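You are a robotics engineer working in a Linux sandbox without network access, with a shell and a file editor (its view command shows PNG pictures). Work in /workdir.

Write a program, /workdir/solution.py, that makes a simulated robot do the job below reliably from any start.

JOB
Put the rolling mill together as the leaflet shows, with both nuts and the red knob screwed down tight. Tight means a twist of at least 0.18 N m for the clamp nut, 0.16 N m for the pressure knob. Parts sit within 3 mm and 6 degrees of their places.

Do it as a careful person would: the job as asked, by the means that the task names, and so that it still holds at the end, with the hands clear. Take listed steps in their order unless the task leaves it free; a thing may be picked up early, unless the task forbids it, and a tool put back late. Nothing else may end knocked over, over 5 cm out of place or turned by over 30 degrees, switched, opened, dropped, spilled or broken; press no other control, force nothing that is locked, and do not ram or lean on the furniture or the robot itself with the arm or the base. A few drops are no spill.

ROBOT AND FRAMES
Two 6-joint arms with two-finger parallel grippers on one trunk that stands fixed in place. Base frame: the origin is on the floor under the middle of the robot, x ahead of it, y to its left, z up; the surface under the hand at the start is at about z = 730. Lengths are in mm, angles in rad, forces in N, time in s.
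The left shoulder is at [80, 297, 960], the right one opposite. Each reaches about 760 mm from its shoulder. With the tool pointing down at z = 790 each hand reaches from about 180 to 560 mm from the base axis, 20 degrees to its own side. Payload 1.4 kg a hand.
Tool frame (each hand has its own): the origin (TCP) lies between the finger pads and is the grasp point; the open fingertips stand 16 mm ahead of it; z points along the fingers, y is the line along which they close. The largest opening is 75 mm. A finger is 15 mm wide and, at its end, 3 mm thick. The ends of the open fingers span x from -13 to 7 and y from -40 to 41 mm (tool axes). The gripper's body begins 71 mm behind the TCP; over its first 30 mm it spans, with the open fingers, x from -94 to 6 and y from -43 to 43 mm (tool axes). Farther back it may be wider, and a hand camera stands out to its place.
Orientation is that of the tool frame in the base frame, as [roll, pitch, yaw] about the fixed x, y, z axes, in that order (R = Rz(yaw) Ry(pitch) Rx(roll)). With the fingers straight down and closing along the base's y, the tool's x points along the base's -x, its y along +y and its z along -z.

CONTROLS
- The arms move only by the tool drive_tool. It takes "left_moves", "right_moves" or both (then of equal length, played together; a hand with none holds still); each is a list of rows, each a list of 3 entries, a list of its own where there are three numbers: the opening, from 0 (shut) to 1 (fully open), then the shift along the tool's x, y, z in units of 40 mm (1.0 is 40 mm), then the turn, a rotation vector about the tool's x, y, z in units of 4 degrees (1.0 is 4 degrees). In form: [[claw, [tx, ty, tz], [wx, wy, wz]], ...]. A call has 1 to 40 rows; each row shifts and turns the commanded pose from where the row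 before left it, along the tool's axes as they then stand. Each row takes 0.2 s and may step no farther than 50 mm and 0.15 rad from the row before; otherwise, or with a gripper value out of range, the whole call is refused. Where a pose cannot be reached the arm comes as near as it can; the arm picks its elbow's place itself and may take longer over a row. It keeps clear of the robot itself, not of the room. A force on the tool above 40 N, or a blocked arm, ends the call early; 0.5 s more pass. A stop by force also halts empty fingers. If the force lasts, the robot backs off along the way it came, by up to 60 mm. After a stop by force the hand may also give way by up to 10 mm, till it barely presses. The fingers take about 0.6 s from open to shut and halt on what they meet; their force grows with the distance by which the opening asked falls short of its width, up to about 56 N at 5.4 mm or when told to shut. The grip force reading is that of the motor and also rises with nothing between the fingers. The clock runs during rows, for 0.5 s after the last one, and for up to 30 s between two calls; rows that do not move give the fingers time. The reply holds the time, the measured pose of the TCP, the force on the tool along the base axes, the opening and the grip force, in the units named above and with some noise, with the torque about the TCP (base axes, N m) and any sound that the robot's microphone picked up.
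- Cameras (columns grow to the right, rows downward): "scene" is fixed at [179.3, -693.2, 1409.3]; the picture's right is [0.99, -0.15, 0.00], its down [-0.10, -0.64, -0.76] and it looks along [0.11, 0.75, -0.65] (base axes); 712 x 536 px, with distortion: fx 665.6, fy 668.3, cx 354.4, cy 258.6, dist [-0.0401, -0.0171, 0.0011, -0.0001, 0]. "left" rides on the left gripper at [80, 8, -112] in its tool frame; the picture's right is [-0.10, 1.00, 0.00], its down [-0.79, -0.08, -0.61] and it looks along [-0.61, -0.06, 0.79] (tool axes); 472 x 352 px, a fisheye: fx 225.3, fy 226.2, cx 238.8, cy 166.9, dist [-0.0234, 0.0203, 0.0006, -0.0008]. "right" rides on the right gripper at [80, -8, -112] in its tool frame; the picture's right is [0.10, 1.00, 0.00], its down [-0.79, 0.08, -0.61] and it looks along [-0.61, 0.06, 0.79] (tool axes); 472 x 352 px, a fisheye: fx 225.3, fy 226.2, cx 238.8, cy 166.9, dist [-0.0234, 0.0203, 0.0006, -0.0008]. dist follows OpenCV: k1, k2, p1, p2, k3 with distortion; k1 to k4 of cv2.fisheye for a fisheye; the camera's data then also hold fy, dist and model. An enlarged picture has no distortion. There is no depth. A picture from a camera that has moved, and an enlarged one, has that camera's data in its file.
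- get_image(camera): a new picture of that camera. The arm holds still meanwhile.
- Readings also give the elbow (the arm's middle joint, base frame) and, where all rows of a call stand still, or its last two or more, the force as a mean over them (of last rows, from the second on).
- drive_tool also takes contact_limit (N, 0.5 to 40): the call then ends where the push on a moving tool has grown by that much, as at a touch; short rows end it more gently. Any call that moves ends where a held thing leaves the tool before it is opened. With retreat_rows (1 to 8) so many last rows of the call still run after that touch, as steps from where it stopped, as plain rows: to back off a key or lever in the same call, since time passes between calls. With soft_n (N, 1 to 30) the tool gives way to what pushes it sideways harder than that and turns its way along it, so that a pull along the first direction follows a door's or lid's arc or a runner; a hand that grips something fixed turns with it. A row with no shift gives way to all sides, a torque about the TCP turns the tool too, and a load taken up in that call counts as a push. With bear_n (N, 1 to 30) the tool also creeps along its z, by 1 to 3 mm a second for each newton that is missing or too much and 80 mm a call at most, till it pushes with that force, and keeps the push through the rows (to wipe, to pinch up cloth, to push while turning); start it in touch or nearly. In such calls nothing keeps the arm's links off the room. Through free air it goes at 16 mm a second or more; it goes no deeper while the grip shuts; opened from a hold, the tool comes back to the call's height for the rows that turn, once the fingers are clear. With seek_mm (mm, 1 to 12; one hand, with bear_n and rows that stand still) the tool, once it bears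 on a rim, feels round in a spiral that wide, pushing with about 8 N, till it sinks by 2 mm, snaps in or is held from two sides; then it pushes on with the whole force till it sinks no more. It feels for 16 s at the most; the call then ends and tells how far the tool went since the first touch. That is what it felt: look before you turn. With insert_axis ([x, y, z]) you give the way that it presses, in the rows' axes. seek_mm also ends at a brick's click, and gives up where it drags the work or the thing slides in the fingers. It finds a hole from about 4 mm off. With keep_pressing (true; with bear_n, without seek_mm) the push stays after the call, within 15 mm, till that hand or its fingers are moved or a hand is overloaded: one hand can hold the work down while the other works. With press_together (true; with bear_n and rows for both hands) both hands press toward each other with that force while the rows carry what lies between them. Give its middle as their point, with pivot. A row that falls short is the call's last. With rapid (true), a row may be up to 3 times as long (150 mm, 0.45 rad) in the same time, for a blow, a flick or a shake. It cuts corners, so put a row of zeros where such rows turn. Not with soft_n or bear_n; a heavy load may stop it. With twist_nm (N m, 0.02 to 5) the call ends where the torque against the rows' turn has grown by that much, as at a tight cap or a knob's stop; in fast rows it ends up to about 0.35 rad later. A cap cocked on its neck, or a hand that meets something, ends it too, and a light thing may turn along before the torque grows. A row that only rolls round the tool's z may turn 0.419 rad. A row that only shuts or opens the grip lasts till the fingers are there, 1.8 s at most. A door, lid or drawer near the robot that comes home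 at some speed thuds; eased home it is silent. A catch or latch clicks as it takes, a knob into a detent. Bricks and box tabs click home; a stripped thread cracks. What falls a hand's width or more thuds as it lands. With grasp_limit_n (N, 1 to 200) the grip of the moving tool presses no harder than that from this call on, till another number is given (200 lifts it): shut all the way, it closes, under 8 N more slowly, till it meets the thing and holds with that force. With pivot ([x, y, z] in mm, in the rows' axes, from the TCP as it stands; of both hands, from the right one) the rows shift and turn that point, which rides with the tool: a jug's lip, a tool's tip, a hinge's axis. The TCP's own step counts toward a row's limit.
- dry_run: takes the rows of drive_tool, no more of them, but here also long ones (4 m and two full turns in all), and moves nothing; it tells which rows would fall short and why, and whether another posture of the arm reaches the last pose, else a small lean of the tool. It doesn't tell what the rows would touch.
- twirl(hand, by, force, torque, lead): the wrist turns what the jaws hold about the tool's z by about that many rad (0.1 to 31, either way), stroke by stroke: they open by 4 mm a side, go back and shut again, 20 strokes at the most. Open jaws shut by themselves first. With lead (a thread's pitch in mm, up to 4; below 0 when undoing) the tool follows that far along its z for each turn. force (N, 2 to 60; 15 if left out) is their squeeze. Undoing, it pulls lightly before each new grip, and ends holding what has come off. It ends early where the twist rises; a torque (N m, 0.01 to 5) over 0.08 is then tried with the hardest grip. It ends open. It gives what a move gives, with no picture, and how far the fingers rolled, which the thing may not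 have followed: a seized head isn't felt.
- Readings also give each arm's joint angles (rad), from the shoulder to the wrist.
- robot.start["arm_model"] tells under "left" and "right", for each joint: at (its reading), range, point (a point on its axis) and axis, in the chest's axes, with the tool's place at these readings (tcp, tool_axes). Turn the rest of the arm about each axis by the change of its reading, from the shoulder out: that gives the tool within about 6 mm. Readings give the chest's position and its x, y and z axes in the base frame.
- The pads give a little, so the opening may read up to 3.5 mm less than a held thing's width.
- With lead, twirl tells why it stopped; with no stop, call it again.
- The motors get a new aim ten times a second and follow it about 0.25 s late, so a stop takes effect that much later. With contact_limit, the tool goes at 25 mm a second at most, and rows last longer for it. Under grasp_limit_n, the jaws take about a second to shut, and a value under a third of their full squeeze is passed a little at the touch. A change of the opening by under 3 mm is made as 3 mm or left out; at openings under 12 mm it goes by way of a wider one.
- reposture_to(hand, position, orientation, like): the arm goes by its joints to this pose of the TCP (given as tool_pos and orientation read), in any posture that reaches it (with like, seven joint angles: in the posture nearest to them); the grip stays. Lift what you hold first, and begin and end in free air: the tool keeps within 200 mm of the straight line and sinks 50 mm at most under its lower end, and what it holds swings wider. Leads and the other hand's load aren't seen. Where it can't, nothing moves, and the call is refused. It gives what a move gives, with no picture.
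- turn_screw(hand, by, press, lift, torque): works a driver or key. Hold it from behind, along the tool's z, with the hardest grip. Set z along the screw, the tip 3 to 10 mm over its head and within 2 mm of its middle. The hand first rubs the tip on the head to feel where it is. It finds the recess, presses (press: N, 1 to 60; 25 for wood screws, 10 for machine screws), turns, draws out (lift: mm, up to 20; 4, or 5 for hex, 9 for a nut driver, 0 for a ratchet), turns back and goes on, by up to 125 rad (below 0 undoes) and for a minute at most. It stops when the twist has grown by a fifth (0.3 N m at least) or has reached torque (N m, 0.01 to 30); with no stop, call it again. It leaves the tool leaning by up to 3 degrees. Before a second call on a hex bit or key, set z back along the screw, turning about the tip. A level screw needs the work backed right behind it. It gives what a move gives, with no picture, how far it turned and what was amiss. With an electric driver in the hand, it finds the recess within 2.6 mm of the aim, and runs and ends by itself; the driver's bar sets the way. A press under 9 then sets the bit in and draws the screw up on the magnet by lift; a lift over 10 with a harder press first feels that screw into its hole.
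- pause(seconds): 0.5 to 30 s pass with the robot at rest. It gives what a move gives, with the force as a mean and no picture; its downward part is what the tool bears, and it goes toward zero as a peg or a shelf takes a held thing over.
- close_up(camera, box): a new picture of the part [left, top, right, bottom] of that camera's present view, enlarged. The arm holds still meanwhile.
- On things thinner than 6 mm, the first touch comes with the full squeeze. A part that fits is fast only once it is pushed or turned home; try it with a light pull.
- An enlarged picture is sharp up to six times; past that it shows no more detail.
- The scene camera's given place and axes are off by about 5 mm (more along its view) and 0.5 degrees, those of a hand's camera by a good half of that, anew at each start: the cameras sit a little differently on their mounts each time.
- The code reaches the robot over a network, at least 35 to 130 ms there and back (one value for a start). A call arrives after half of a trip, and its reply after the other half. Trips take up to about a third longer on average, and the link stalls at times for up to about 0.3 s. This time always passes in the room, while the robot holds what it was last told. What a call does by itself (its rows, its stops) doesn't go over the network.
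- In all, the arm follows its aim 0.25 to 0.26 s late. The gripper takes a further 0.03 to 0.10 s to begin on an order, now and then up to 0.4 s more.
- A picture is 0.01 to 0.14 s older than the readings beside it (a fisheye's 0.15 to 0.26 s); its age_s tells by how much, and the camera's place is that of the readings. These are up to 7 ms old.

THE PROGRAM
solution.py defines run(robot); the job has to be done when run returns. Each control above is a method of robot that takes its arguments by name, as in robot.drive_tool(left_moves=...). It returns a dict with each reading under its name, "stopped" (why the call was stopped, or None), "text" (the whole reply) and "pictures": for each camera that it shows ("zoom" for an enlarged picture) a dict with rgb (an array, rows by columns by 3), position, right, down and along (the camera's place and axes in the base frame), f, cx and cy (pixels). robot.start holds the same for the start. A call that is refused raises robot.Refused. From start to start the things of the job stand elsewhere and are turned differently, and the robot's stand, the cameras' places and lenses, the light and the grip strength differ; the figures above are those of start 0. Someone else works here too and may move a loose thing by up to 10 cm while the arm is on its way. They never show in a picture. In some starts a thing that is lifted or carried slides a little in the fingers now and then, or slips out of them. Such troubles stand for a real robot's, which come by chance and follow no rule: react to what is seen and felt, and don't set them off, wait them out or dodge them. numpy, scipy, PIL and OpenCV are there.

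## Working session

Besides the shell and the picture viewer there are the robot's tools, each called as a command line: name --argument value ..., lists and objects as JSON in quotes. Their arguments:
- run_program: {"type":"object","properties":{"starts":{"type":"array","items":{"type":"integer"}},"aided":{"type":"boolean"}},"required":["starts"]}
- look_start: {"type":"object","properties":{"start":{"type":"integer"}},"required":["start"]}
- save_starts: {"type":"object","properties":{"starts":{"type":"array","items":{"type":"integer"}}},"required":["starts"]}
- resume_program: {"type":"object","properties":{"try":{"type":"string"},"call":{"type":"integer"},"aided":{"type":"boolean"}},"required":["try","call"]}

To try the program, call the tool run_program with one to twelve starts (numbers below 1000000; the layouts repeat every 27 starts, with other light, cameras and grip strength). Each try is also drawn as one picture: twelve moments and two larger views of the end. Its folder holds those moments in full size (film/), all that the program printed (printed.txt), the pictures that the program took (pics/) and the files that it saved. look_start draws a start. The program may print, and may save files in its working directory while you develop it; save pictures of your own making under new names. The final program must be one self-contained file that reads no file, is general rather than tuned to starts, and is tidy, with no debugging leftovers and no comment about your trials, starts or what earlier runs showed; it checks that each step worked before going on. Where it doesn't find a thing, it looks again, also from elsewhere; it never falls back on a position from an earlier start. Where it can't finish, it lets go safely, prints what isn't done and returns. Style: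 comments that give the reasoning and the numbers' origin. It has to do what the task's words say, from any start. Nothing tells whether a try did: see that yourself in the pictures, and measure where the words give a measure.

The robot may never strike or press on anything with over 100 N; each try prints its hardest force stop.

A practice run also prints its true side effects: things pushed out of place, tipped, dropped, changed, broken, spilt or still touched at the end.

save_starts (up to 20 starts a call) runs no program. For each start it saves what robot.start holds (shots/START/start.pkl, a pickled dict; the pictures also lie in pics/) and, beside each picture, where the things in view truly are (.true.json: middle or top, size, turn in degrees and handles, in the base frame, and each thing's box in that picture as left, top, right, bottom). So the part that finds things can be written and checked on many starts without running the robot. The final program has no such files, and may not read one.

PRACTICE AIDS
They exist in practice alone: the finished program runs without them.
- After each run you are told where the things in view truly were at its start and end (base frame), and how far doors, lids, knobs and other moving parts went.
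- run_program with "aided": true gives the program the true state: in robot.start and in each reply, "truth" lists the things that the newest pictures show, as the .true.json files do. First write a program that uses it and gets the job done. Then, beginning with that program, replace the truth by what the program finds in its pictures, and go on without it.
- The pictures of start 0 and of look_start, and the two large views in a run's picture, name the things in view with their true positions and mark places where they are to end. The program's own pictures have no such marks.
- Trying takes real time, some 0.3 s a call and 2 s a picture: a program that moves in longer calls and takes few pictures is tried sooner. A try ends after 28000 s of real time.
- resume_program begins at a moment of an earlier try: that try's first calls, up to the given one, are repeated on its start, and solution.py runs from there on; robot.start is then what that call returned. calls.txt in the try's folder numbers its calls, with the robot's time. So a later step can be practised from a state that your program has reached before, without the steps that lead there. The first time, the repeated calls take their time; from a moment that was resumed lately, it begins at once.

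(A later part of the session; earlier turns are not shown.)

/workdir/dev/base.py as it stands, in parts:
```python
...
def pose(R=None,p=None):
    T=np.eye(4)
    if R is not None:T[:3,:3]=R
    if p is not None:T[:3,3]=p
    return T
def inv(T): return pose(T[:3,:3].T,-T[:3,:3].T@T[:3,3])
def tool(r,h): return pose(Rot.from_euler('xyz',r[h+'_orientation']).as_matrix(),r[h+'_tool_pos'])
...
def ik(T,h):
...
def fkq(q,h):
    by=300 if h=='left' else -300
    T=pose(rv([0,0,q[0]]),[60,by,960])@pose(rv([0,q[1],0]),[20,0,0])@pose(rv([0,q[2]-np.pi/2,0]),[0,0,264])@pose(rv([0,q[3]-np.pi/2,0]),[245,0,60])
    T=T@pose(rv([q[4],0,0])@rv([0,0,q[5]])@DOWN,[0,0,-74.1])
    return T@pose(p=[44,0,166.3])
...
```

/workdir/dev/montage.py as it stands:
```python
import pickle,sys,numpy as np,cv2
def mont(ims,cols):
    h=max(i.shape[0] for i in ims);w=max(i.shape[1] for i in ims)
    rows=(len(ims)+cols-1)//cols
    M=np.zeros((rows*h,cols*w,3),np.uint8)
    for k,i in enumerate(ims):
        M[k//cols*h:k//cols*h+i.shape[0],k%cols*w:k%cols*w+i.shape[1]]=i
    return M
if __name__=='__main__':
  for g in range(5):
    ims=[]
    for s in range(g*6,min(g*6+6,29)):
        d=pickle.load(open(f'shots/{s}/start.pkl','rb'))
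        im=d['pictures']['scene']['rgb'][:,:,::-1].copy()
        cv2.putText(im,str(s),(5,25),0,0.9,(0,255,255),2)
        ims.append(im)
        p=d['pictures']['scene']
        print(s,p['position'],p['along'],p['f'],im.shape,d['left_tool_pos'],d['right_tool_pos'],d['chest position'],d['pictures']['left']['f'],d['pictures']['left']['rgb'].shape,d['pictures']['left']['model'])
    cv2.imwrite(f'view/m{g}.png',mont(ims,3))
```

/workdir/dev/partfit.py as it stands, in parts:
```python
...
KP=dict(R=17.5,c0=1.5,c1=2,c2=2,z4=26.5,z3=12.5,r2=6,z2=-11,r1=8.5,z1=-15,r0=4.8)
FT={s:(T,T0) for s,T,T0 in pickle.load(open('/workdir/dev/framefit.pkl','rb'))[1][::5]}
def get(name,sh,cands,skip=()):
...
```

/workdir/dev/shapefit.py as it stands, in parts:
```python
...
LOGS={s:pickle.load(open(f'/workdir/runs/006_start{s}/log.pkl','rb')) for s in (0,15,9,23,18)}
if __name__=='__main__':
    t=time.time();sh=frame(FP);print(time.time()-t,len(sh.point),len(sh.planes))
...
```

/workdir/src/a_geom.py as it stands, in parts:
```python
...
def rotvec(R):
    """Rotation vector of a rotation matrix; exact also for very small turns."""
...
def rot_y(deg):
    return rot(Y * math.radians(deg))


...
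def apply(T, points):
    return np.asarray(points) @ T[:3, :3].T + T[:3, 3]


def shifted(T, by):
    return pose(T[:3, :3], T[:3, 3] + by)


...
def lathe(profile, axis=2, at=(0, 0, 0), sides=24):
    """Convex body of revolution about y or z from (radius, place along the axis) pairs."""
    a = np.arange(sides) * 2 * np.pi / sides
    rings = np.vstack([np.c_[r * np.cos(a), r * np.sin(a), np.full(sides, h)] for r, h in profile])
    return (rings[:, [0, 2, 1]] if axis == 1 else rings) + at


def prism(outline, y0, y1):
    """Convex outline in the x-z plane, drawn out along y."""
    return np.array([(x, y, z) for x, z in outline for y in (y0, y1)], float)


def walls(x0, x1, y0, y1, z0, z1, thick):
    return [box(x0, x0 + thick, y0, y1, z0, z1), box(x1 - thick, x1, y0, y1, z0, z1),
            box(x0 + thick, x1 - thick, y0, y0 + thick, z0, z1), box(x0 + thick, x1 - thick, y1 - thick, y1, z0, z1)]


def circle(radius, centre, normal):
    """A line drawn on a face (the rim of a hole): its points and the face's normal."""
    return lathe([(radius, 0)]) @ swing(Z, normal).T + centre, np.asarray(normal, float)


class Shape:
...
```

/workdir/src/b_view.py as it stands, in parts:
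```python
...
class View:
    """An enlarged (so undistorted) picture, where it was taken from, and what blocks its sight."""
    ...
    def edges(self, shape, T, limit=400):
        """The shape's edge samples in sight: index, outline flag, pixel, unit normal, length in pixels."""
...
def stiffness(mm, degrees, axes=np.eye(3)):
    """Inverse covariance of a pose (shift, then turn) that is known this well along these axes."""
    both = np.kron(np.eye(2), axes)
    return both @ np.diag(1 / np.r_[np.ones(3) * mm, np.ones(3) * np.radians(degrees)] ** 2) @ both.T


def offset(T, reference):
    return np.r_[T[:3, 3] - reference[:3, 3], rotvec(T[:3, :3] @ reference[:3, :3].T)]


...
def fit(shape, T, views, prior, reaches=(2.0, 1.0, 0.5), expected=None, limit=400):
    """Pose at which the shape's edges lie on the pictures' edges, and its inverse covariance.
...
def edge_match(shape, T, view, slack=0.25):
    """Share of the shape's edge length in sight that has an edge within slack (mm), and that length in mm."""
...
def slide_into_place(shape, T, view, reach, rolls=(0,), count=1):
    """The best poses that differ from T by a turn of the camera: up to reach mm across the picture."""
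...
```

View /workdir/view/a.png

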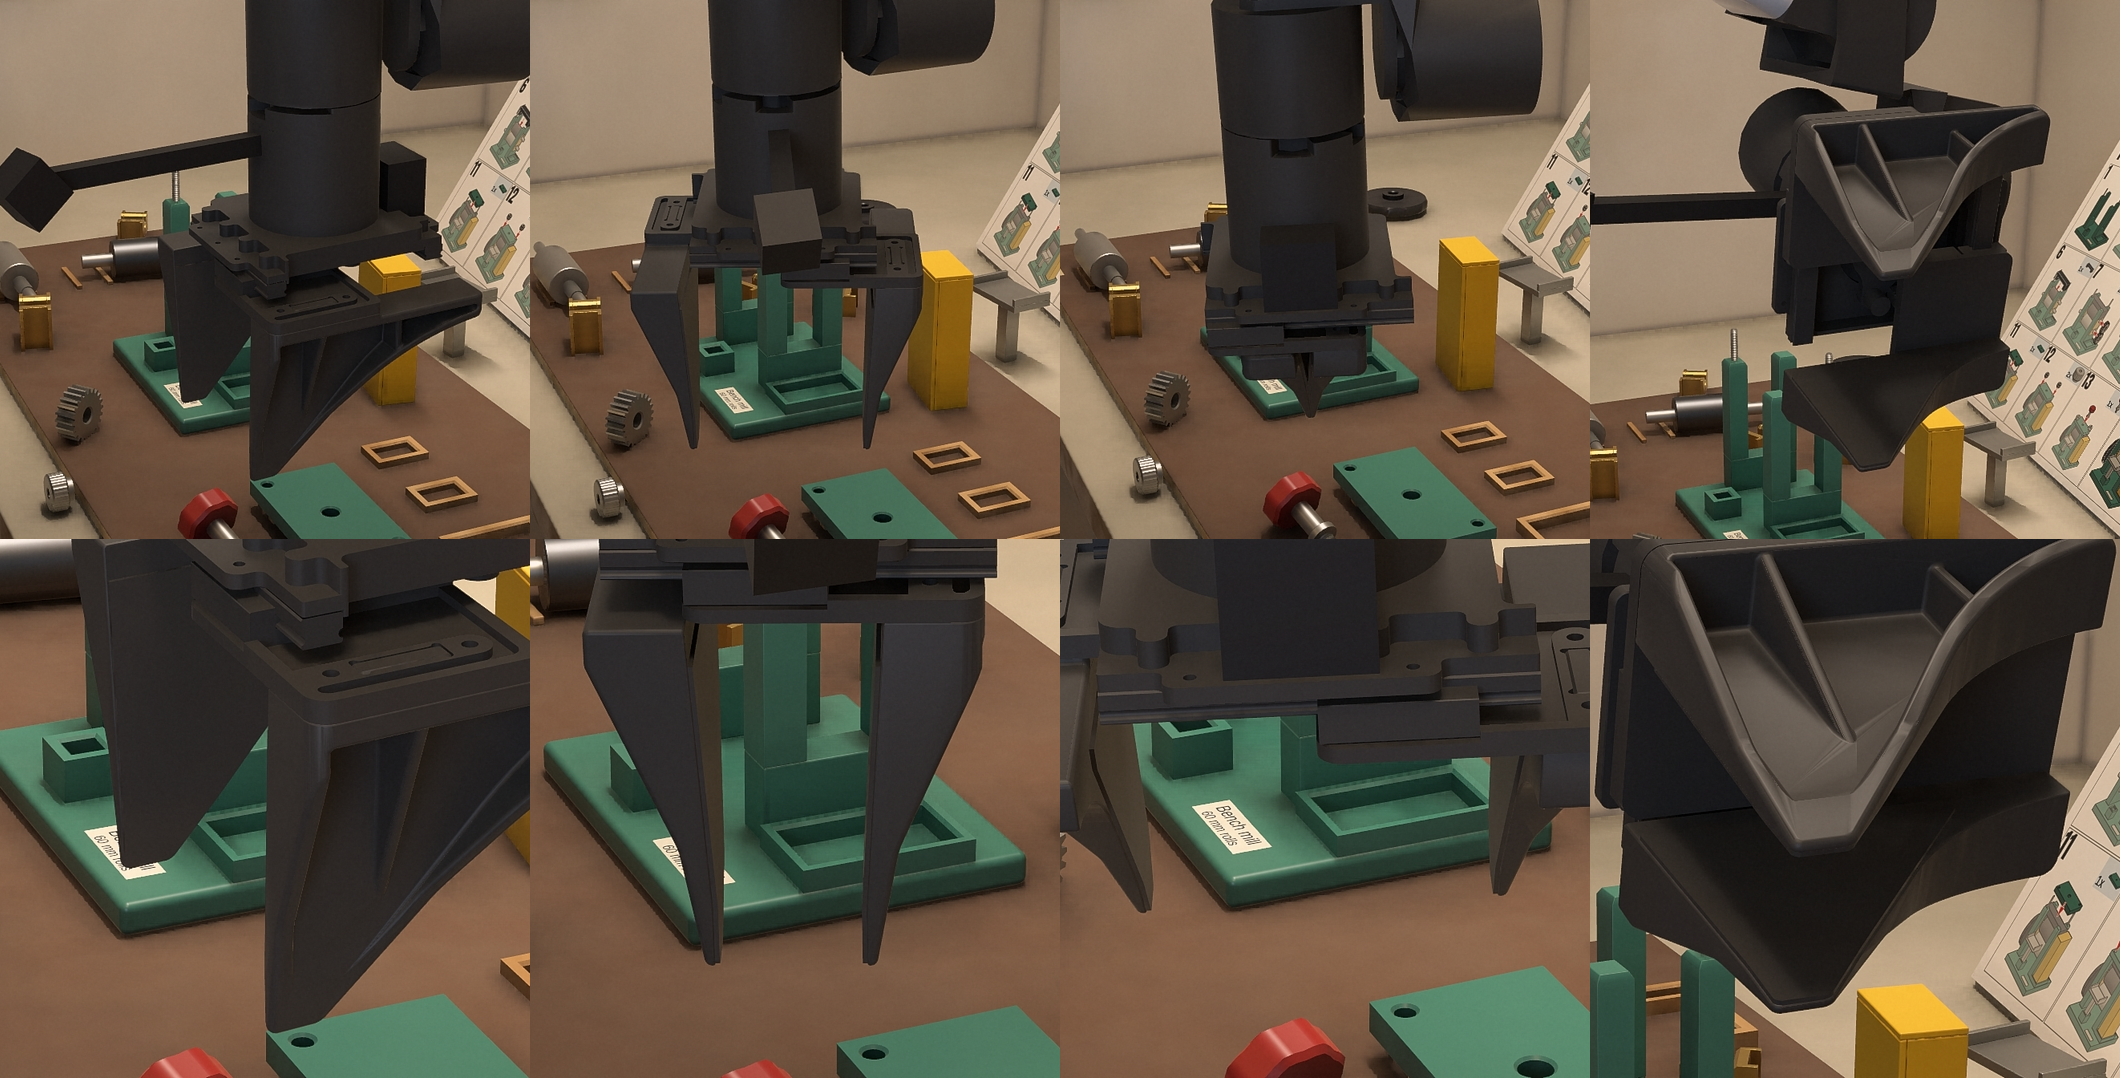

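```bash
cd /workdir; cat > src/c_parts.py <<'E'


# ----------------------------------------------------------------------------------------------
# The kit, measured from close-up pictures.  Each part is drawn as it sits in the finished mill:
# x toward the back, y along the rollers toward the hand wheel, z up.
# ----------------------------------------------------------------------------------------------

BOTH = (-1, 1)


def frame_shape():
    """Origin on the mat, midway between the four posts."""
    pieces = [box(-69.7, 49.3, -91.5, 59.5, 0, 12)]
    for sy in BOTH:
        pieces.append(box(-13.5, 13.5, sy * 35.1, sy * 52.9, 12, 40))
        post = np.vstack([box(13.5, 28.9, 35.1, 52.9, 12, 119.3), box(15.3, 27.1, 36.9, 51.1, 12, 122)])
        pieces += [post * [sx, sy, 1] for sx in BOTH]
        pieces.append(lathe([(2.95, 122), (2.95, 146.7), (2, 147.8)], at=(-sy * 21.25, sy * 44, 0), sides=18))
    pieces += walls(-60.3, -37.7, -11.3, 11.3, 12, 28.2, 3.9) + walls(-30.7, 30.7, -90.8, -53.3, 12, 20.2, 2.9)
    label = np.array([[-61.9, -74.9, 12], [-47.8, -74.9, 12], [-47.8, -34.8, 12], [-61.9, -34.8, 12]])
    return Shape(pieces, [(label, Z)], step=2.5)


def block_shape(height):
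    """H-shaped from above, with a U groove whose centre is 6.8 mm under the top."""
    top = height / 2
    groove = [(6.25 * math.sin(a), top - 6.8 - 6.25 * math.cos(a)) for a in np.radians(np.arange(0, 91, 18))]
    groove += [(6.25, top - 2), (8.2, top)]
    pieces = [box(-13, 13, -12.05, 12.05, -top, groove[0][1])]
    for s in BOTH:
        pieces += [prism([(s * a[0], a[1]), (s * b[0], b[1]), (s * 13, a[1]), (s * 13, b[1])], -12.05, 12.05)
                   for a, b in zip(groove, groove[1:])]
        pieces += [box(s * 13, s * 17.9, sy * 9.45, sy * 12.05, -top, top) for sy in BOTH]
    return Shape(pieces, step=1.2)


def roller_shape(long_ends):
    pieces = [lathe([(16.6, -30.3), (17, -29.9), (17, 29.9), (16.6, 30.3)], 1)]
    pieces += [lathe([(6, s * 30.3), (6, s * 57.2)], 1, sides=18) for s in BOTH]
    pieces += [lathe([(5, s * 57.2), (5, s * 77.9), (3.5, s * 79.7)], 1, sides=18) for s in long_ends]
    return Shape(pieces, step=2)


def yoke_shape():
    pieces = [box(-12.9, 12.9, -54, 54, -1.3, 13)]
    for s in BOTH:
        pieces += [box(-17.9, 17.9, s * 54, s * 56.6, -13, 13), box(-12.9, 12.9, s * 35.6, s * 54, -13, -1.3)]
    return Shape(pieces, step=2)


def gear_shape():
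    tooth = prism([(14.6, -1.55), (14.6, 1.55), (18.6, -0.78), (18.6, 0.78)], -7.05, 7.05)
    pieces = [lathe([(15.1, -7.05), (15.1, 7.05)], 1, sides=22)] + [tooth @ rot_y(k * 360 / 22).T for k in range(22)]
    return Shape(pieces, [circle(6.25, s * 7.05 * Y, s * Y) for s in BOTH], step=2.4)


def guard_shape():
    pieces = [box(-25.9, 25.9, -14, 14, 48, 50.7), box(-25.9, 25.9, -14, -11.6, -50.7, 48)]
    return Shape(pieces + [box(s * 25.9, s * 23.5, -11.6, 14, -50.7, 48) for s in BOTH], step=2.5)


def wheel_shape():
    pieces = [lathe([(34.1, -5.1), (35.4, -3), (35.4, 3), (34.1, 5.1)], 1, sides=36)]
    pieces += [lathe([(11, s * 5.1), (11, s * 9.9)], 1) for s in BOTH]
    return Shape(pieces, [circle(5.35, s * 9.9 * Y, s * Y) for s in BOTH], step=2)


def rest_shape():
    peg = np.vstack([box(-5.9, 5.9, -5.9, 5.9, -30.5, 21.9), box(-4.9, 4.9, -4.9, 4.9, -32, 21.9)])
    lips = [box(-16.9, 16.9, s * 27.9, s * 25.5, 26.3, 32.2) for s in BOTH]
    return Shape([peg, box(-16.9, 16.9, -27.9, 27.9, 21.9, 26.3)] + lips, step=2)


def bridge_shape():
    holes = [circle(6.3, 5 * Z, Z)] + [circle(4.3, (-s * 21.25, s * 44, 5), Z) for s in BOTH]
    return Shape([box(-29, 29, -53, 53, -5, 5)], holes, step=2)


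def nut_shape():
    pieces = [lathe([(11, -3.4), (11.95, -2.45), (11.95, 6.55), (11, 7.5)]), lathe([(7.4, -7.5), (7.4, -3.4)])]
    return Shape(pieces, [circle(3.65, s * 7.5 * Z, s * Z) for s in BOTH], step=1.2)


def knob_shape():
    return Shape([lathe([(15.8, 11.6), (17.8, 13.6), (17.8, 24.6), (15.2, 26.3)], sides=8),
                  lathe([(6, -10.3), (6, 11.6)], sides=18), lathe([(8.9, -14.4), (8.9, -10.3)], sides=18),
                  lathe([(3.7, -26.5), (4.9, -25.3), (4.9, -14.4)], sides=18)])
E
cat > dev/lib.py <<'E'
import sys,pickle,time,glob,json
sys.path.insert(0,'/workdir/dev')
import base as B
from montage import mont
for _f in sorted(glob.glob('/workdir/src/*.py')): exec(compile(open(_f).read(),_f,'exec'))
np.set_printoptions(precision=2,suppress=True,linewidth=170)
def draw(view,items,k=1,col=(255,0,255),blockers=False):
    im=cv2.resize(view.rgb[:,:,::-1],None,fx=k,fy=k,interpolation=cv2.INTER_CUBIC)
    keep=view.blockers
    if not blockers: view.blockers=[]
    for it in items:
        px=view.edges(it[0],it[1],3000)[2]
        for (u,v) in (px+.5)*k-.5: cv2.circle(im,(int(u*16),int(v*16)),8,it[2] if len(it)>2 else col,-1,cv2.LINE_AA,4)
    view.blockers=keep
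    return im
def label(im,t): cv2.putText(im,str(t),(3,14),0,.5,(0,255,255),1);return im
def out(ims,cols,name='a'): cv2.imwrite(f'/workdir/view/{name}.png',mont(ims,cols))
E
cat > dev/cal.py <<'E'
from lib import *
FR=frame_shape();res={}
for s in (23,1):
    log,fr,cal,F=pickle.load(open(f'/workdir/runs/008_start{s}/log.pkl','rb'));T0=pose(p=F);R=[]
    for c in cal:
        v=View(c['zoom']);best=None
        for T in slide_into_place(FR,T0,v,45,rolls=(-4,-2,0,2,4),count=4):
            T,inf=fit(FR,T,[v],stiffness(20,5),(4,3,2,1,.5));m=edge_match(FR,T,v)
            if best is None or m[0]>best[0][0]:best=(m,T,inf)
        m,T,inf=best;C=T0@inv(T)@v.T
        R.append(dict(h=c['h'],C=C,Cr=v.T,M=B.tool(c['r'],c['h']),q0=c['q0'],qc=c['qc'],m=m,sd=np.sqrt(np.diag(np.linalg.inv(inf)))))
        if len(R)%6==0: print(s,c['h'],'%.2f'%m[0],offset(C,v.T)*[1,1,1,57.3,57.3,57.3],R[-1]['sd']*[1,1,1,57.3,57.3,57.3],(inv(R[-1]['M'])@v.T)[:3,3])
    print(np.array([r['m'][0] for r in R]));res[s]=R
pickle.dump(res,open('cal.pkl','wb'))
E
cd dev; time python3 cal.py
```

```text
23 right 0.65 [-3.48 -6.72 -6.15  2.4  -2.84  1.91] [0.12 0.1  0.37 0.09 0.1  0.08] [  79.46   -8.56 -112.5 ]
23 right 0.47 [ 2.52 -4.5  -8.98  3.98 -2.18  2.38] [0.26 0.13 0.62 0.15 0.19 0.13] [  79.59   -8.65 -112.48]
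23 right 0.69 [ 2.31 -1.65 -2.02  1.39 -2.87  1.99] [0.16 0.4  0.43 0.2  0.13 0.1 ] [  79.56   -9.12 -112.35]
23 right 0.70 [ 2.76  9.   -2.75  3.11 -2.28  2.72] [0.11 0.21 0.43 0.11 0.08 0.08] [  79.42   -8.4  -112.57]
23 right 0.71 [ 3.14 -1.56 -3.01  1.76 -2.37  2.7 ] [0.13 0.14 0.32 0.11 0.12 0.08] [  79.28   -8.39 -112.82]
23 left 0.66 [ 8.2  -6.54 -7.05  3.39  2.68  0.25] [0.26 0.26 0.33 0.1  0.15 0.11] [  79.11    9.09 -111.88]
23 left 0.65 [ 2.21 -1.41  0.54  3.61  0.8  -0.65] [0.19 0.3  0.42 0.11 0.11 0.09] [  78.78    8.69 -111.82]
23 left 0.64 [ 2.57 -0.81 -6.31  3.52  0.93 -0.06] [0.13 0.18 0.41 0.08 0.07 0.08] [  78.97    9.2  -111.92]
23 left 0.65 [ 5.4  -3.57 -1.92  4.04  1.15  0.21] [0.17 0.21 0.34 0.09 0.13 0.09] [  78.84    9.46 -111.75]
23 left 0.69 [ 6.55 -3.24 -2.7   3.69  1.73  0.88] [0.16 0.2  0.28 0.09 0.12 0.08] [  79.      9.03 -111.96]
[0.65 0.68 0.68 0.67 0.64 0.65 0.66 0.68 0.58 0.66 0.65 0.47 0.65 0.69 0.67 0.64 0.7  0.69 0.67 0.67 0.7  0.69 0.67 0.7  0.67 0.64 0.65 0.71 0.68 0.71 0.67 0.66 0.63
 0.65 0.71 0.66 0.62 0.66 0.68 0.65 0.65 0.65 0.64 0.69 0.61 0.7  0.63 0.64 0.67 0.64 0.65 0.68 0.67 0.65 0.66 0.72 0.45 0.41 0.66 0.69]
1 right 0.60 [-4.18 -0.8  -2.07  0.18 -1.17  1.72] [0.1  0.16 0.32 0.09 0.06 0.06] [  79.72   -8.37 -112.61]
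1 right 0.62 [-1.85 -0.93 -3.15  0.38 -1.04  1.52] [0.1  0.17 0.32 0.11 0.07 0.07] [  79.73   -8.48 -112.72]
1 right 0.65 [-3.62 -0.88 -3.08 -0.49 -0.35  0.86] [0.2  0.16 0.38 0.11 0.14 0.1 ] [  79.12   -8.58 -112.5 ]
1 right 0.70 [-4.21 -0.92 -4.08 -0.73 -0.65  1.57] [0.27 0.18 0.37 0.12 0.2  0.15] [  79.5    -8.48 -112.47]
1 right 0.66 [ 0.88 -2.83 -1.45 -0.76 -0.55  0.84] [0.25 0.2  0.79 0.18 0.16 0.16] [  79.4   -8.9 -112.3]
1 left 0.59 [ 9.27 -5.91 -3.96  2.46  1.22 -3.1 ] [0.22 0.2  0.54 0.12 0.13 0.13] [  78.93    9.17 -111.82]
1 left 0.53 [ 7.28 -0.49  0.72  0.83 -0.09 -2.89] [0.13 0.3  0.37 0.11 0.08 0.09] [  78.62    9.16 -111.73]
1 left 0.65 [ 7.15 -3.28 -1.57  0.72  0.54 -3.25] [0.16 0.24 0.46 0.11 0.11 0.1 ] [  78.9     9.26 -112.13]
1 left 0.56 [ 3.42 -7.74 -1.14  1.17 -0.12 -3.53] [0.15 0.16 0.47 0.09 0.09 0.08] [  79.01    9.05 -111.46]
1 left 0.62 [ 9.22  4.56  0.03  3.64 -0.81 -3.  ] [0.24 0.15 0.38 0.08 0.17 0.11] [  79.08    9.17 -111.83]
[0.65 0.62 0.69 0.62 0.59 0.6  0.62 0.64 0.61 0.64 0.63 0.62 0.61 0.66 0.61 0.64 0.58 0.65 0.63 0.7  0.67 0.61 0.66 0.7  0.64 0.67 0.62 0.63 0.62 0.66 0.6  0.6  0.58
 0.6  0.62 0.59 0.6  0.52 0.58 0.58 0.59 0.53 0.62 0.59 0.58 0.6  0.6  0.65 0.56 0.52 0.56 0.6  0.58 0.56 0.63 0.55 0.54 0.57 0.6  0.62]
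real	0m12.160s
user	0m23.792s
sys	0m0.274s
```

```bash
cd /workdir/dev; cat > cal2.py <<'E'
from lib import *
from scipy.optimize import least_squares
res=pickle.load(open('cal.pkl','rb'))
def links(q,h):
    by=300 if h=='left' else -300
    T=[pose(rot([0,0,q[0]]),[60,by,960])]
    for R,p in ((rot([0,q[1],0]),[20,0,0]),(rot([0,q[2]-np.pi/2,0]),[0,0,264]),(rot([0,q[3]-np.pi/2,0]),[245,0,60]),(rot([q[4],0,0]),[0,0,-74.1]),(rot([0,0,q[5]]),[0,0,0])): T.append(T[-1]@pose(R,p))
    return T
def grav(q,h):
    T=links(q,h);ms=[(1,1.47,[0,0,132]),(2,.98,[122,0,50]),(3,.47,[30,0,-55]),(4,.4,[0,0,-15]),(5,.6,[0,0,-70])];ax=[2,1,1,1,0,2]
    return np.array([sum(np.cross(apply(T[k],c)-T[j][:3,3],[0,0,-9.81e-3*m])@T[j][:3,ax[j]] for k,m,c in ms if k>=j) for j in range(6)])
for s in res:
  for h in ('left','right'):
    R=[r for r in res[s] if r['h']==h and r['m'][0]>.5]
    CAM=inv(R[0]['M'])@R[0]['Cr'];CAM[:3,3]=np.mean([(inv(r['M'])@r['Cr'])[:3,3] for r in R],0);CAM[:3,:3]=CAM[:3,:3]@rot(np.mean([rotvec(CAM[:3,:3].T@(inv(r['M'])@r['Cr'])[:3,:3]) for r in R],0))
    if s==23: print(h,repr(np.round(CAM[:3],4)),np.degrees(rotvec(CAM[:3,:3])))
    for r in R: r['q']=B.ik(r['Cr']@inv(CAM),h);r['g']=grav(r['q'],h);r['dir']=np.sign(r['qc']-r['q0'])
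    for use in ('o','og','ogs','ogsd','ogsdq'):
        def f(x,raw=False):
            e=[]
            for r in R:
                dq=x[:6]+('g' in use)*x[6:12]*r['g']+('s' in use)*x[12:18]*np.tanh(r['g']/.1)+('d' in use)*x[18:24]*r['dir']+('q' in use)*x[33:39]*(r['q']-[0,.5,1.5,1,0,0])
                C=B.fkq(r['q']+dq*1e-3,h)@CAM@pose(rot(x[24:27]*1e-3),x[27:30]);Ct=shifted(r['C'],x[30:33])
                e.append(offset(C,Ct)*[1,1,1,300,300,300])
            if raw:return np.array(e)
            return np.r_[np.ravel(e),x[:24]/50,x[24:27]/6,x[27:30]/3,x[30:33]/[3,3,.5],x[33:]/30]
        x=least_squares(f,np.zeros(39)).x;e=f(x,1)
        print(s,h,use,'rms',e.std(0)*[1,1,1,.19,.19,.19])
        if use in('ogsdq',): print('   o',x[:6],'g',x[6:12],'\n   s',x[12:18],'d',x[18:24],'\n   q',x[33:],'mount',x[24:30],'F',x[30:33])
E
python3 cal2.py
```

```text
left array([[  -0.1 ,   -0.79,   -0.61,   78.89],
       [   1.  ,   -0.08,   -0.06,    8.97],
       [   0.  ,   -0.61,    0.79, -111.86]]) [-28.39 -31.42  91.82]
23 left o rms [0.79 0.99 1.73 0.28 0.21 0.47]
23 left og rms [0.81 0.96 1.68 0.27 0.2  0.47]
23 left ogs rms [0.81 0.98 1.67 0.26 0.19 0.47]
23 left ogsd rms [0.85 0.82 1.64 0.19 0.13 0.27]
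23 left ogsdq rms [0.75 0.82 1.6  0.19 0.12 0.26]
   o [ -2.56   1.68   3.41  13.97  45.99 -14.6 ] g [ 0.    0.14 -1.19 14.53 -9.14  0.  ] 
   s [ 0.    1.68  3.41 25.16 -1.55  0.  ] d [-1.5  -0.41  1.99 -0.65 -2.73 -6.02] 
   q [  1.11   1.61  -2.85   7.97 -10.    -2.02] mount [-0.37  3.44  4.44 -2.37 -0.84  4.46] F [-8.74  5.69  0.16]
right array([[   0.1 ,   -0.79,   -0.61,   79.43],
       [   1.  ,    0.08,    0.06,   -8.59],
       [   0.  ,   -0.61,    0.79, -112.59]]) [-30.52 -27.73  81.19]
23 right o rms [1.13 1.13 1.63 0.24 0.31 0.36]
23 right og rms [1.19 1.14 1.57 0.23 0.29 0.37]
23 right ogs rms [1.19 1.14 1.57 0.23 0.28 0.37]
23 right ogsd rms [0.99 0.94 1.53 0.17 0.24 0.2 ]
23 right ogsdq rms [0.86 0.98 1.49 0.17 0.24 0.19]
   o [-13.41 -11.57   2.79 -17.1   25.5   39.6 ] g [ 0.    2.01 -0.75 -1.83 22.96 -0.  ] 
   s [ -0.   -11.57   2.78 -16.88  -2.67  -0.  ] d [-1.77  0.28 -0.66 -3.27 -2.79 -6.71] 
   q [  7.86 -11.36   0.57  -6.53   5.23   0.58] mount [-1.48  2.97  2.61 -1.7  -1.34  4.22] F [ 9.81 -0.1  -0.02]
1 left o rms [1.29 1.04 2.09 0.23 0.41 0.42]
1 left og rms [1.4  0.93 2.05 0.24 0.35 0.42]
1 left ogs rms [1.41 0.95 2.02 0.24 0.34 0.42]
1 left ogsd rms [1.45 0.8  1.94 0.21 0.32 0.25]
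1 left ogsdq rms [1.37 0.81 1.95 0.2  0.31 0.25]
   o [  3.44 -24.35  11.15  15.29   4.85 -68.31] g [-0.    6.09 -3.39  6.92 11.37  0.  ] 
   s [ -0.   -24.35  11.15   2.18   0.01  -0.  ] d [-3.09  2.33  3.14  1.03 -3.54 -4.65] 
   q [  3.59 -41.12  -0.97  -4.57  16.81  -1.85] mount [-1.12  2.84  4.03 -0.95 -0.1  -0.52] F [-3.48  2.59  0.19]
1 right o rms [1.11 1.09 1.27 0.2  0.24 0.37]
1 right og rms [1.1  1.08 1.2  0.18 0.2  0.37]
1 right ogs rms [1.1  1.07 1.2  0.18 0.2  0.36]
1 right ogsd rms [0.91 0.9  1.21 0.16 0.17 0.17]
1 right ogsdq rms [0.88 0.93 1.17 0.16 0.17 0.17]
   o [-4.64  2.69  6.06  3.82 -0.8  26.07] g [  0.    -1.01  -0.43   9.95 -16.22  -0.  ] 
   s [  0.     2.67   6.06 -13.16   3.95   0.  ] d [-2.04 -0.25  0.31 -1.31 -1.29 -6.09] 
   q [ 4.49  4.57 -5.02 -3.83 -1.8   0.28] mount [ 0.68  0.74 -0.97  1.75 -1.92 -0.67] F [ 0.59 -1.45 -0.08]
```

```bash
cd /workdir/dev; cat > fing.py <<'E'
from shapefit import *
import base as B
log,fr,cal,F=pickle.load(open('/workdir/runs/008_start23/log.pkl','rb'))
def finger(p):
    x1=6.5
    rows=[(16,x1-p['tx'],p['a0'],p['t0']),(14.5,x1,p['a0']-1.5,p['t0']+.3),(p['z1'],x1,p['a1'],p['t1']),(p['z2'],x1,p['a2'],p['t2']),(p['z3'],x1,p['a3'],p['t3']),(p['z4'],x1,p['a4'],p['t4']),(p['z5'],x1,p['a4'],p['t4'])]
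    sec=[np.array([[xa,0,z],[xb,0,z],[xa-p['d']*t,t,z],[xb,t,z]]) for z,xa,xb,t in rows]
    return [np.vstack(sec[:3]),np.vstack(sec[2:4]),np.vstack(sec[3:5]),np.vstack(sec[4:])]
FP=dict(tx=1.2,a0=-3,t0=2.5,z1=-5,a1=-20,t1=6,z2=-30,a2=-42,t2=14,z3=-45,a3=-60,t3=19,z4=-55,a4=-88,t4=21,z5=-64,d=0.01)
def hand(p,w): return Shape([(P+[0,w/2,0])*[1,s,1] for P in finger(p) for s in S],step=1.5)
if __name__=='__main__':
  ims=[]
  for i,key in ((0,'zoom'),(2,'zoom'),(6,'zoom'),(0,'tip'),(3,'tip'),(0,'hand'),(3,'hand')):
    l=log[i];v=View(l[key]);T0=B.tool(l['r'],'right');sh=hand(FP,l['r']['right_width']);T=T0
    if key!='hand':
        q=B.ik(T0,'right')+np.array([-13,-12,0,-34,25,40])*1e-3;T=T0=shifted(B.fkq(q,'right'),[-10,-4,0])
        T=slide_into_place(sh,T0,v,14,rolls=(-2,0,2))[0]
    T,_=fit(sh,T,[v],stiffness(4,1),(3,2,1),expected=T)
    print(i,key,l['r']['right_width'],edge_match(sh,T,v),offset(T,T0))
    v.rgb=(255*(v.rgb/255.)**.55).astype(np.uint8)
    ims.append(draw(v,sh,T)[:,90:620] if key!='hand' else draw(v,sh,T))
  cv2.imwrite('/workdir/view/a.png',mont(ims,4))
E
python3 fing.py
```

```text
0 zoom 74.9 (np.float64(0.3712475747887405), np.float64(934.9638076180514)) [ 1.17  4.89 -2.78  0.01  0.03  0.  ]
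2 zoom 74.6 (np.float64(0.36384532316767115), np.float64(748.5614503143765)) [-1.26  0.01  1.59 -0.01 -0.04  0.  ]
6 zoom 74.9 (np.float64(0.41755020442258267), np.float64(733.4724859104977)) [-3.56 -5.41 -1.19 -0.02 -0.   -0.01]
0 tip 74.9 (np.float64(0.39399607232074635), np.float64(625.9069270461058)) [ 3.62  8.65 -3.93  0.03  0.02 -0.02]
3 tip 30.0 (np.float64(0.33700401309350303), np.float64(599.2196142942664)) [-0.4   1.92 -2.05  0.02 -0.01  0.03]
0 hand 74.9 (np.float64(0.2211171819081903), np.float64(740.0658845109891)) [-1.49  0.69  2.04  0.01 -0.    0.03]
3 hand 30.0 (np.float64(0.18128324346480668), np.float64(881.5764718401834)) [-1.84 -0.63  0.99  0.01 -0.   -0.02]
```

View /workdir/view/a.png

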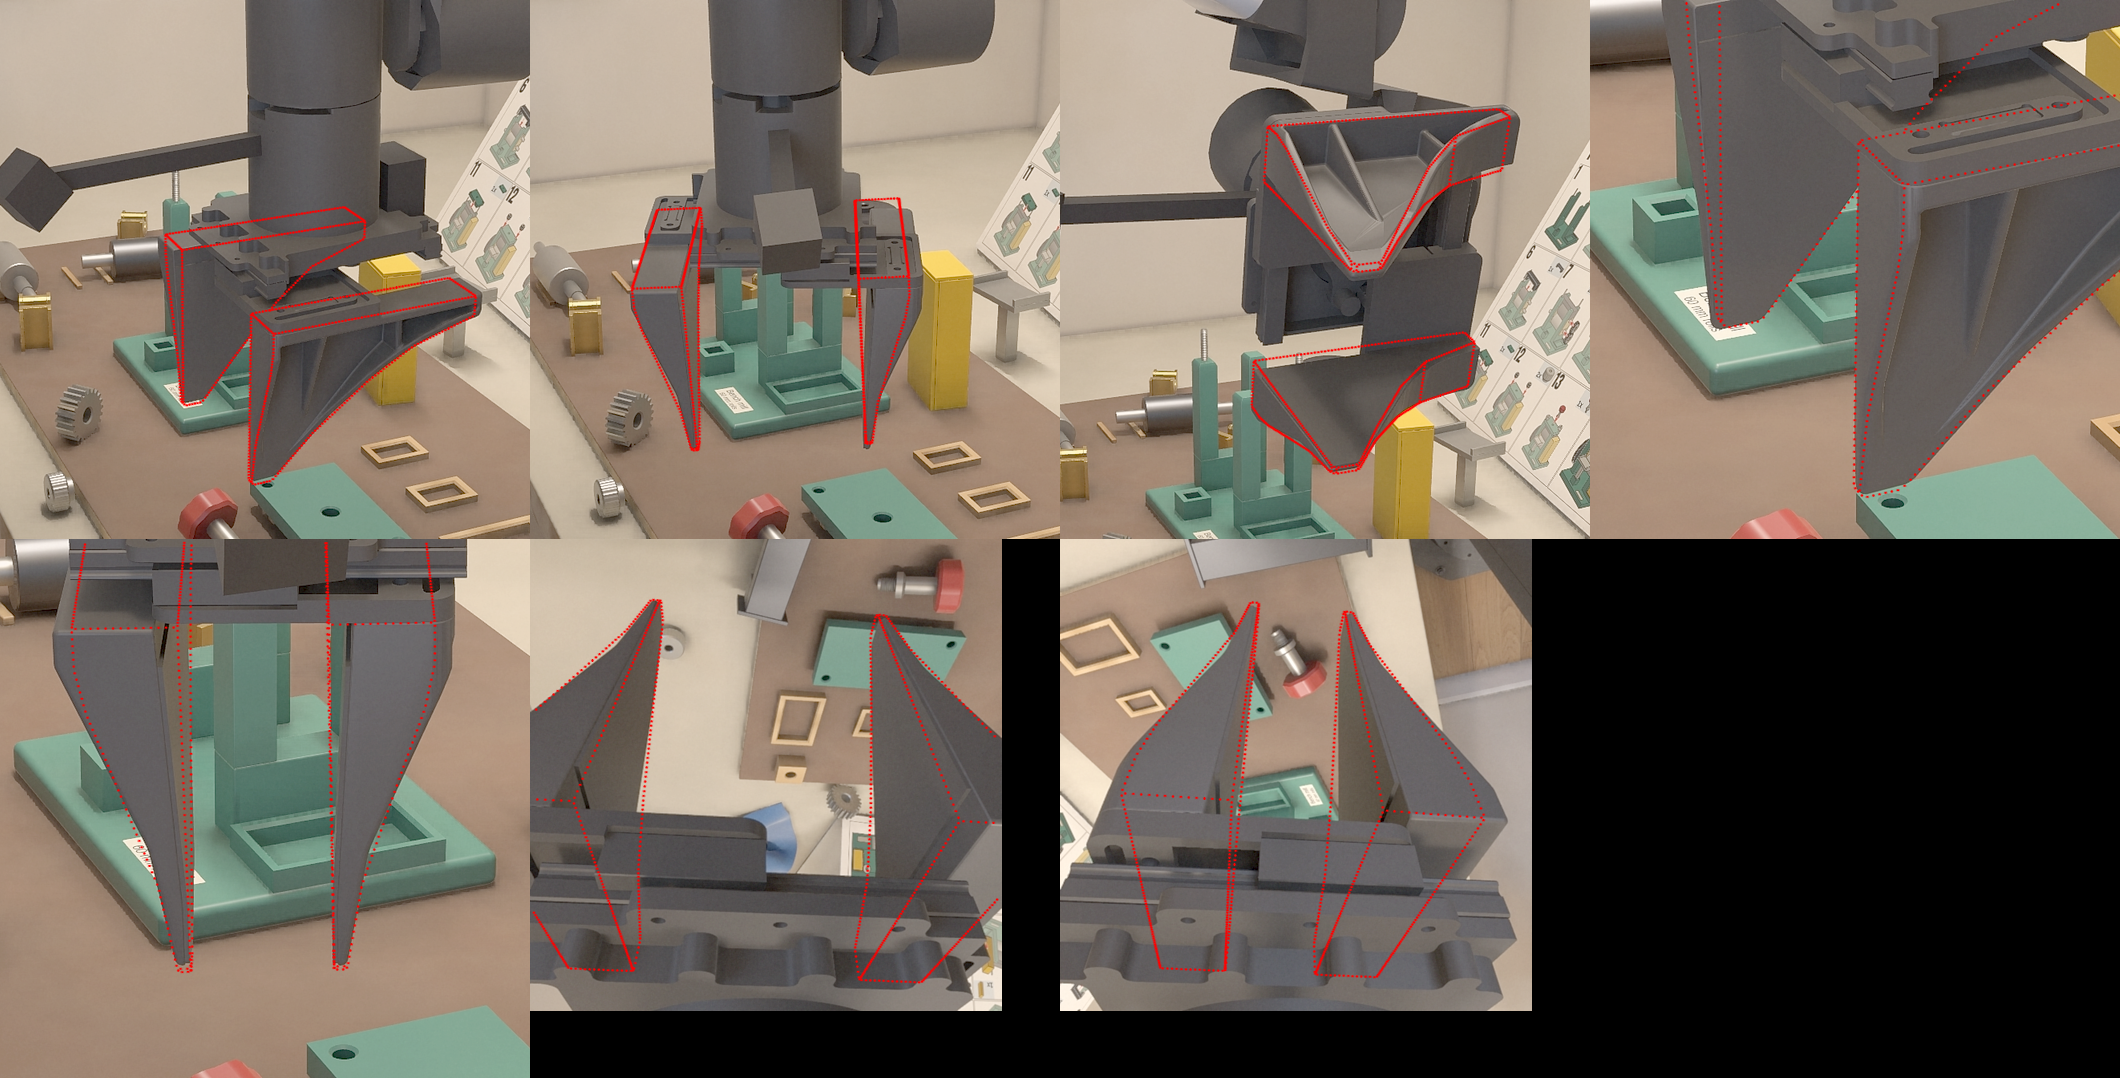

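```bash
cd /workdir && ls -la . src dev && wc -l src/*.py dev/*.py
```

```text
.:
total 44
drwxr-xr-x  9 agent agent 4096 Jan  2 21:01 .
drwxr-xr-x 22 root  root  4096 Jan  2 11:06 ..
drwxr-xr-x  3 agent agent 4096 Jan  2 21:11 dev
drwxr-xr-x  2 agent agent 4096 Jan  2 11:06 pics
drwxr-xr-x 13 agent agent 4096 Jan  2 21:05 runs
drwxr-xr-x 31 agent agent 4096 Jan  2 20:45 shots
-rw-r--r--  1 agent agent 2725 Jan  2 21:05 solution.py
drwxr-xr-x  2 agent agent 4096 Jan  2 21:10 src
drwxr-xr-x  3 agent agent 4096 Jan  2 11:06 start0
drwxr-xr-x  2 agent agent 4096 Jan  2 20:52 view

dev:
total 168
drwxr-xr-x 3 agent agent  4096 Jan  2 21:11 .
drwxr-xr-x 9 agent agent  4096 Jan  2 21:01 ..
drwxr-xr-x 2 agent agent  4096 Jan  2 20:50 __pycache__
-rw-r--r-- 1 agent agent  4155 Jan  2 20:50 base.py
-rw-r--r-- 1 agent agent 94002 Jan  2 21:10 cal.pkl
-rw-r--r-- 1 agent agent   843 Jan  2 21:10 cal.py
-rw-r--r-- 1 agent agent  2004 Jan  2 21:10 cal2.py
-rw-r--r-- 1 agent agent  1455 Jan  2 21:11 fing.py
-rw-r--r-- 1 agent agent  5889 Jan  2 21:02 framefit.pkl
-rw-r--r-- 1 agent agent   842 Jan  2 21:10 lib.py
-rw-r--r-- 1 agent agent   488 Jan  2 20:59 meas.py
-rw-r--r-- 1 agent agent   894 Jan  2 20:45 montage.py
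-rw-r--r-- 1 agent agent  6321 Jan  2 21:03 partfit.py
-rw-r--r-- 1 agent agent  4410 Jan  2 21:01 shapefit.py
-rw-r--r-- 1 agent agent   391 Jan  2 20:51 show.py
-rw-r--r-- 1 agent agent   839 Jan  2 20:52 showp.py

src:
total 36
drwxr-xr-x 2 agent agent  4096 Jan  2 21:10 .
drwxr-xr-x 9 agent agent  4096 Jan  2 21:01 ..
-rw-r--r-- 1 agent agent  7792 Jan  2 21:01 a_geom.py
-rw-r--r-- 1 agent agent 10493 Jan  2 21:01 b_view.py
-rw-r--r-- 1 agent agent  4120 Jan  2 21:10 c_parts.py
  190 src/a_geom.py
  209 src/b_view.py
   87 src/c_parts.py
   82 dev/base.py
   14 dev/cal.py
   29 dev/cal2.py
   22 dev/fing.py
   17 dev/lib.py
   10 dev/meas.py
   19 dev/montage.py
   89 dev/partfit.py
   64 dev/shapefit.py
    9 dev/show.py
   17 dev/showp.py
  858 total
```

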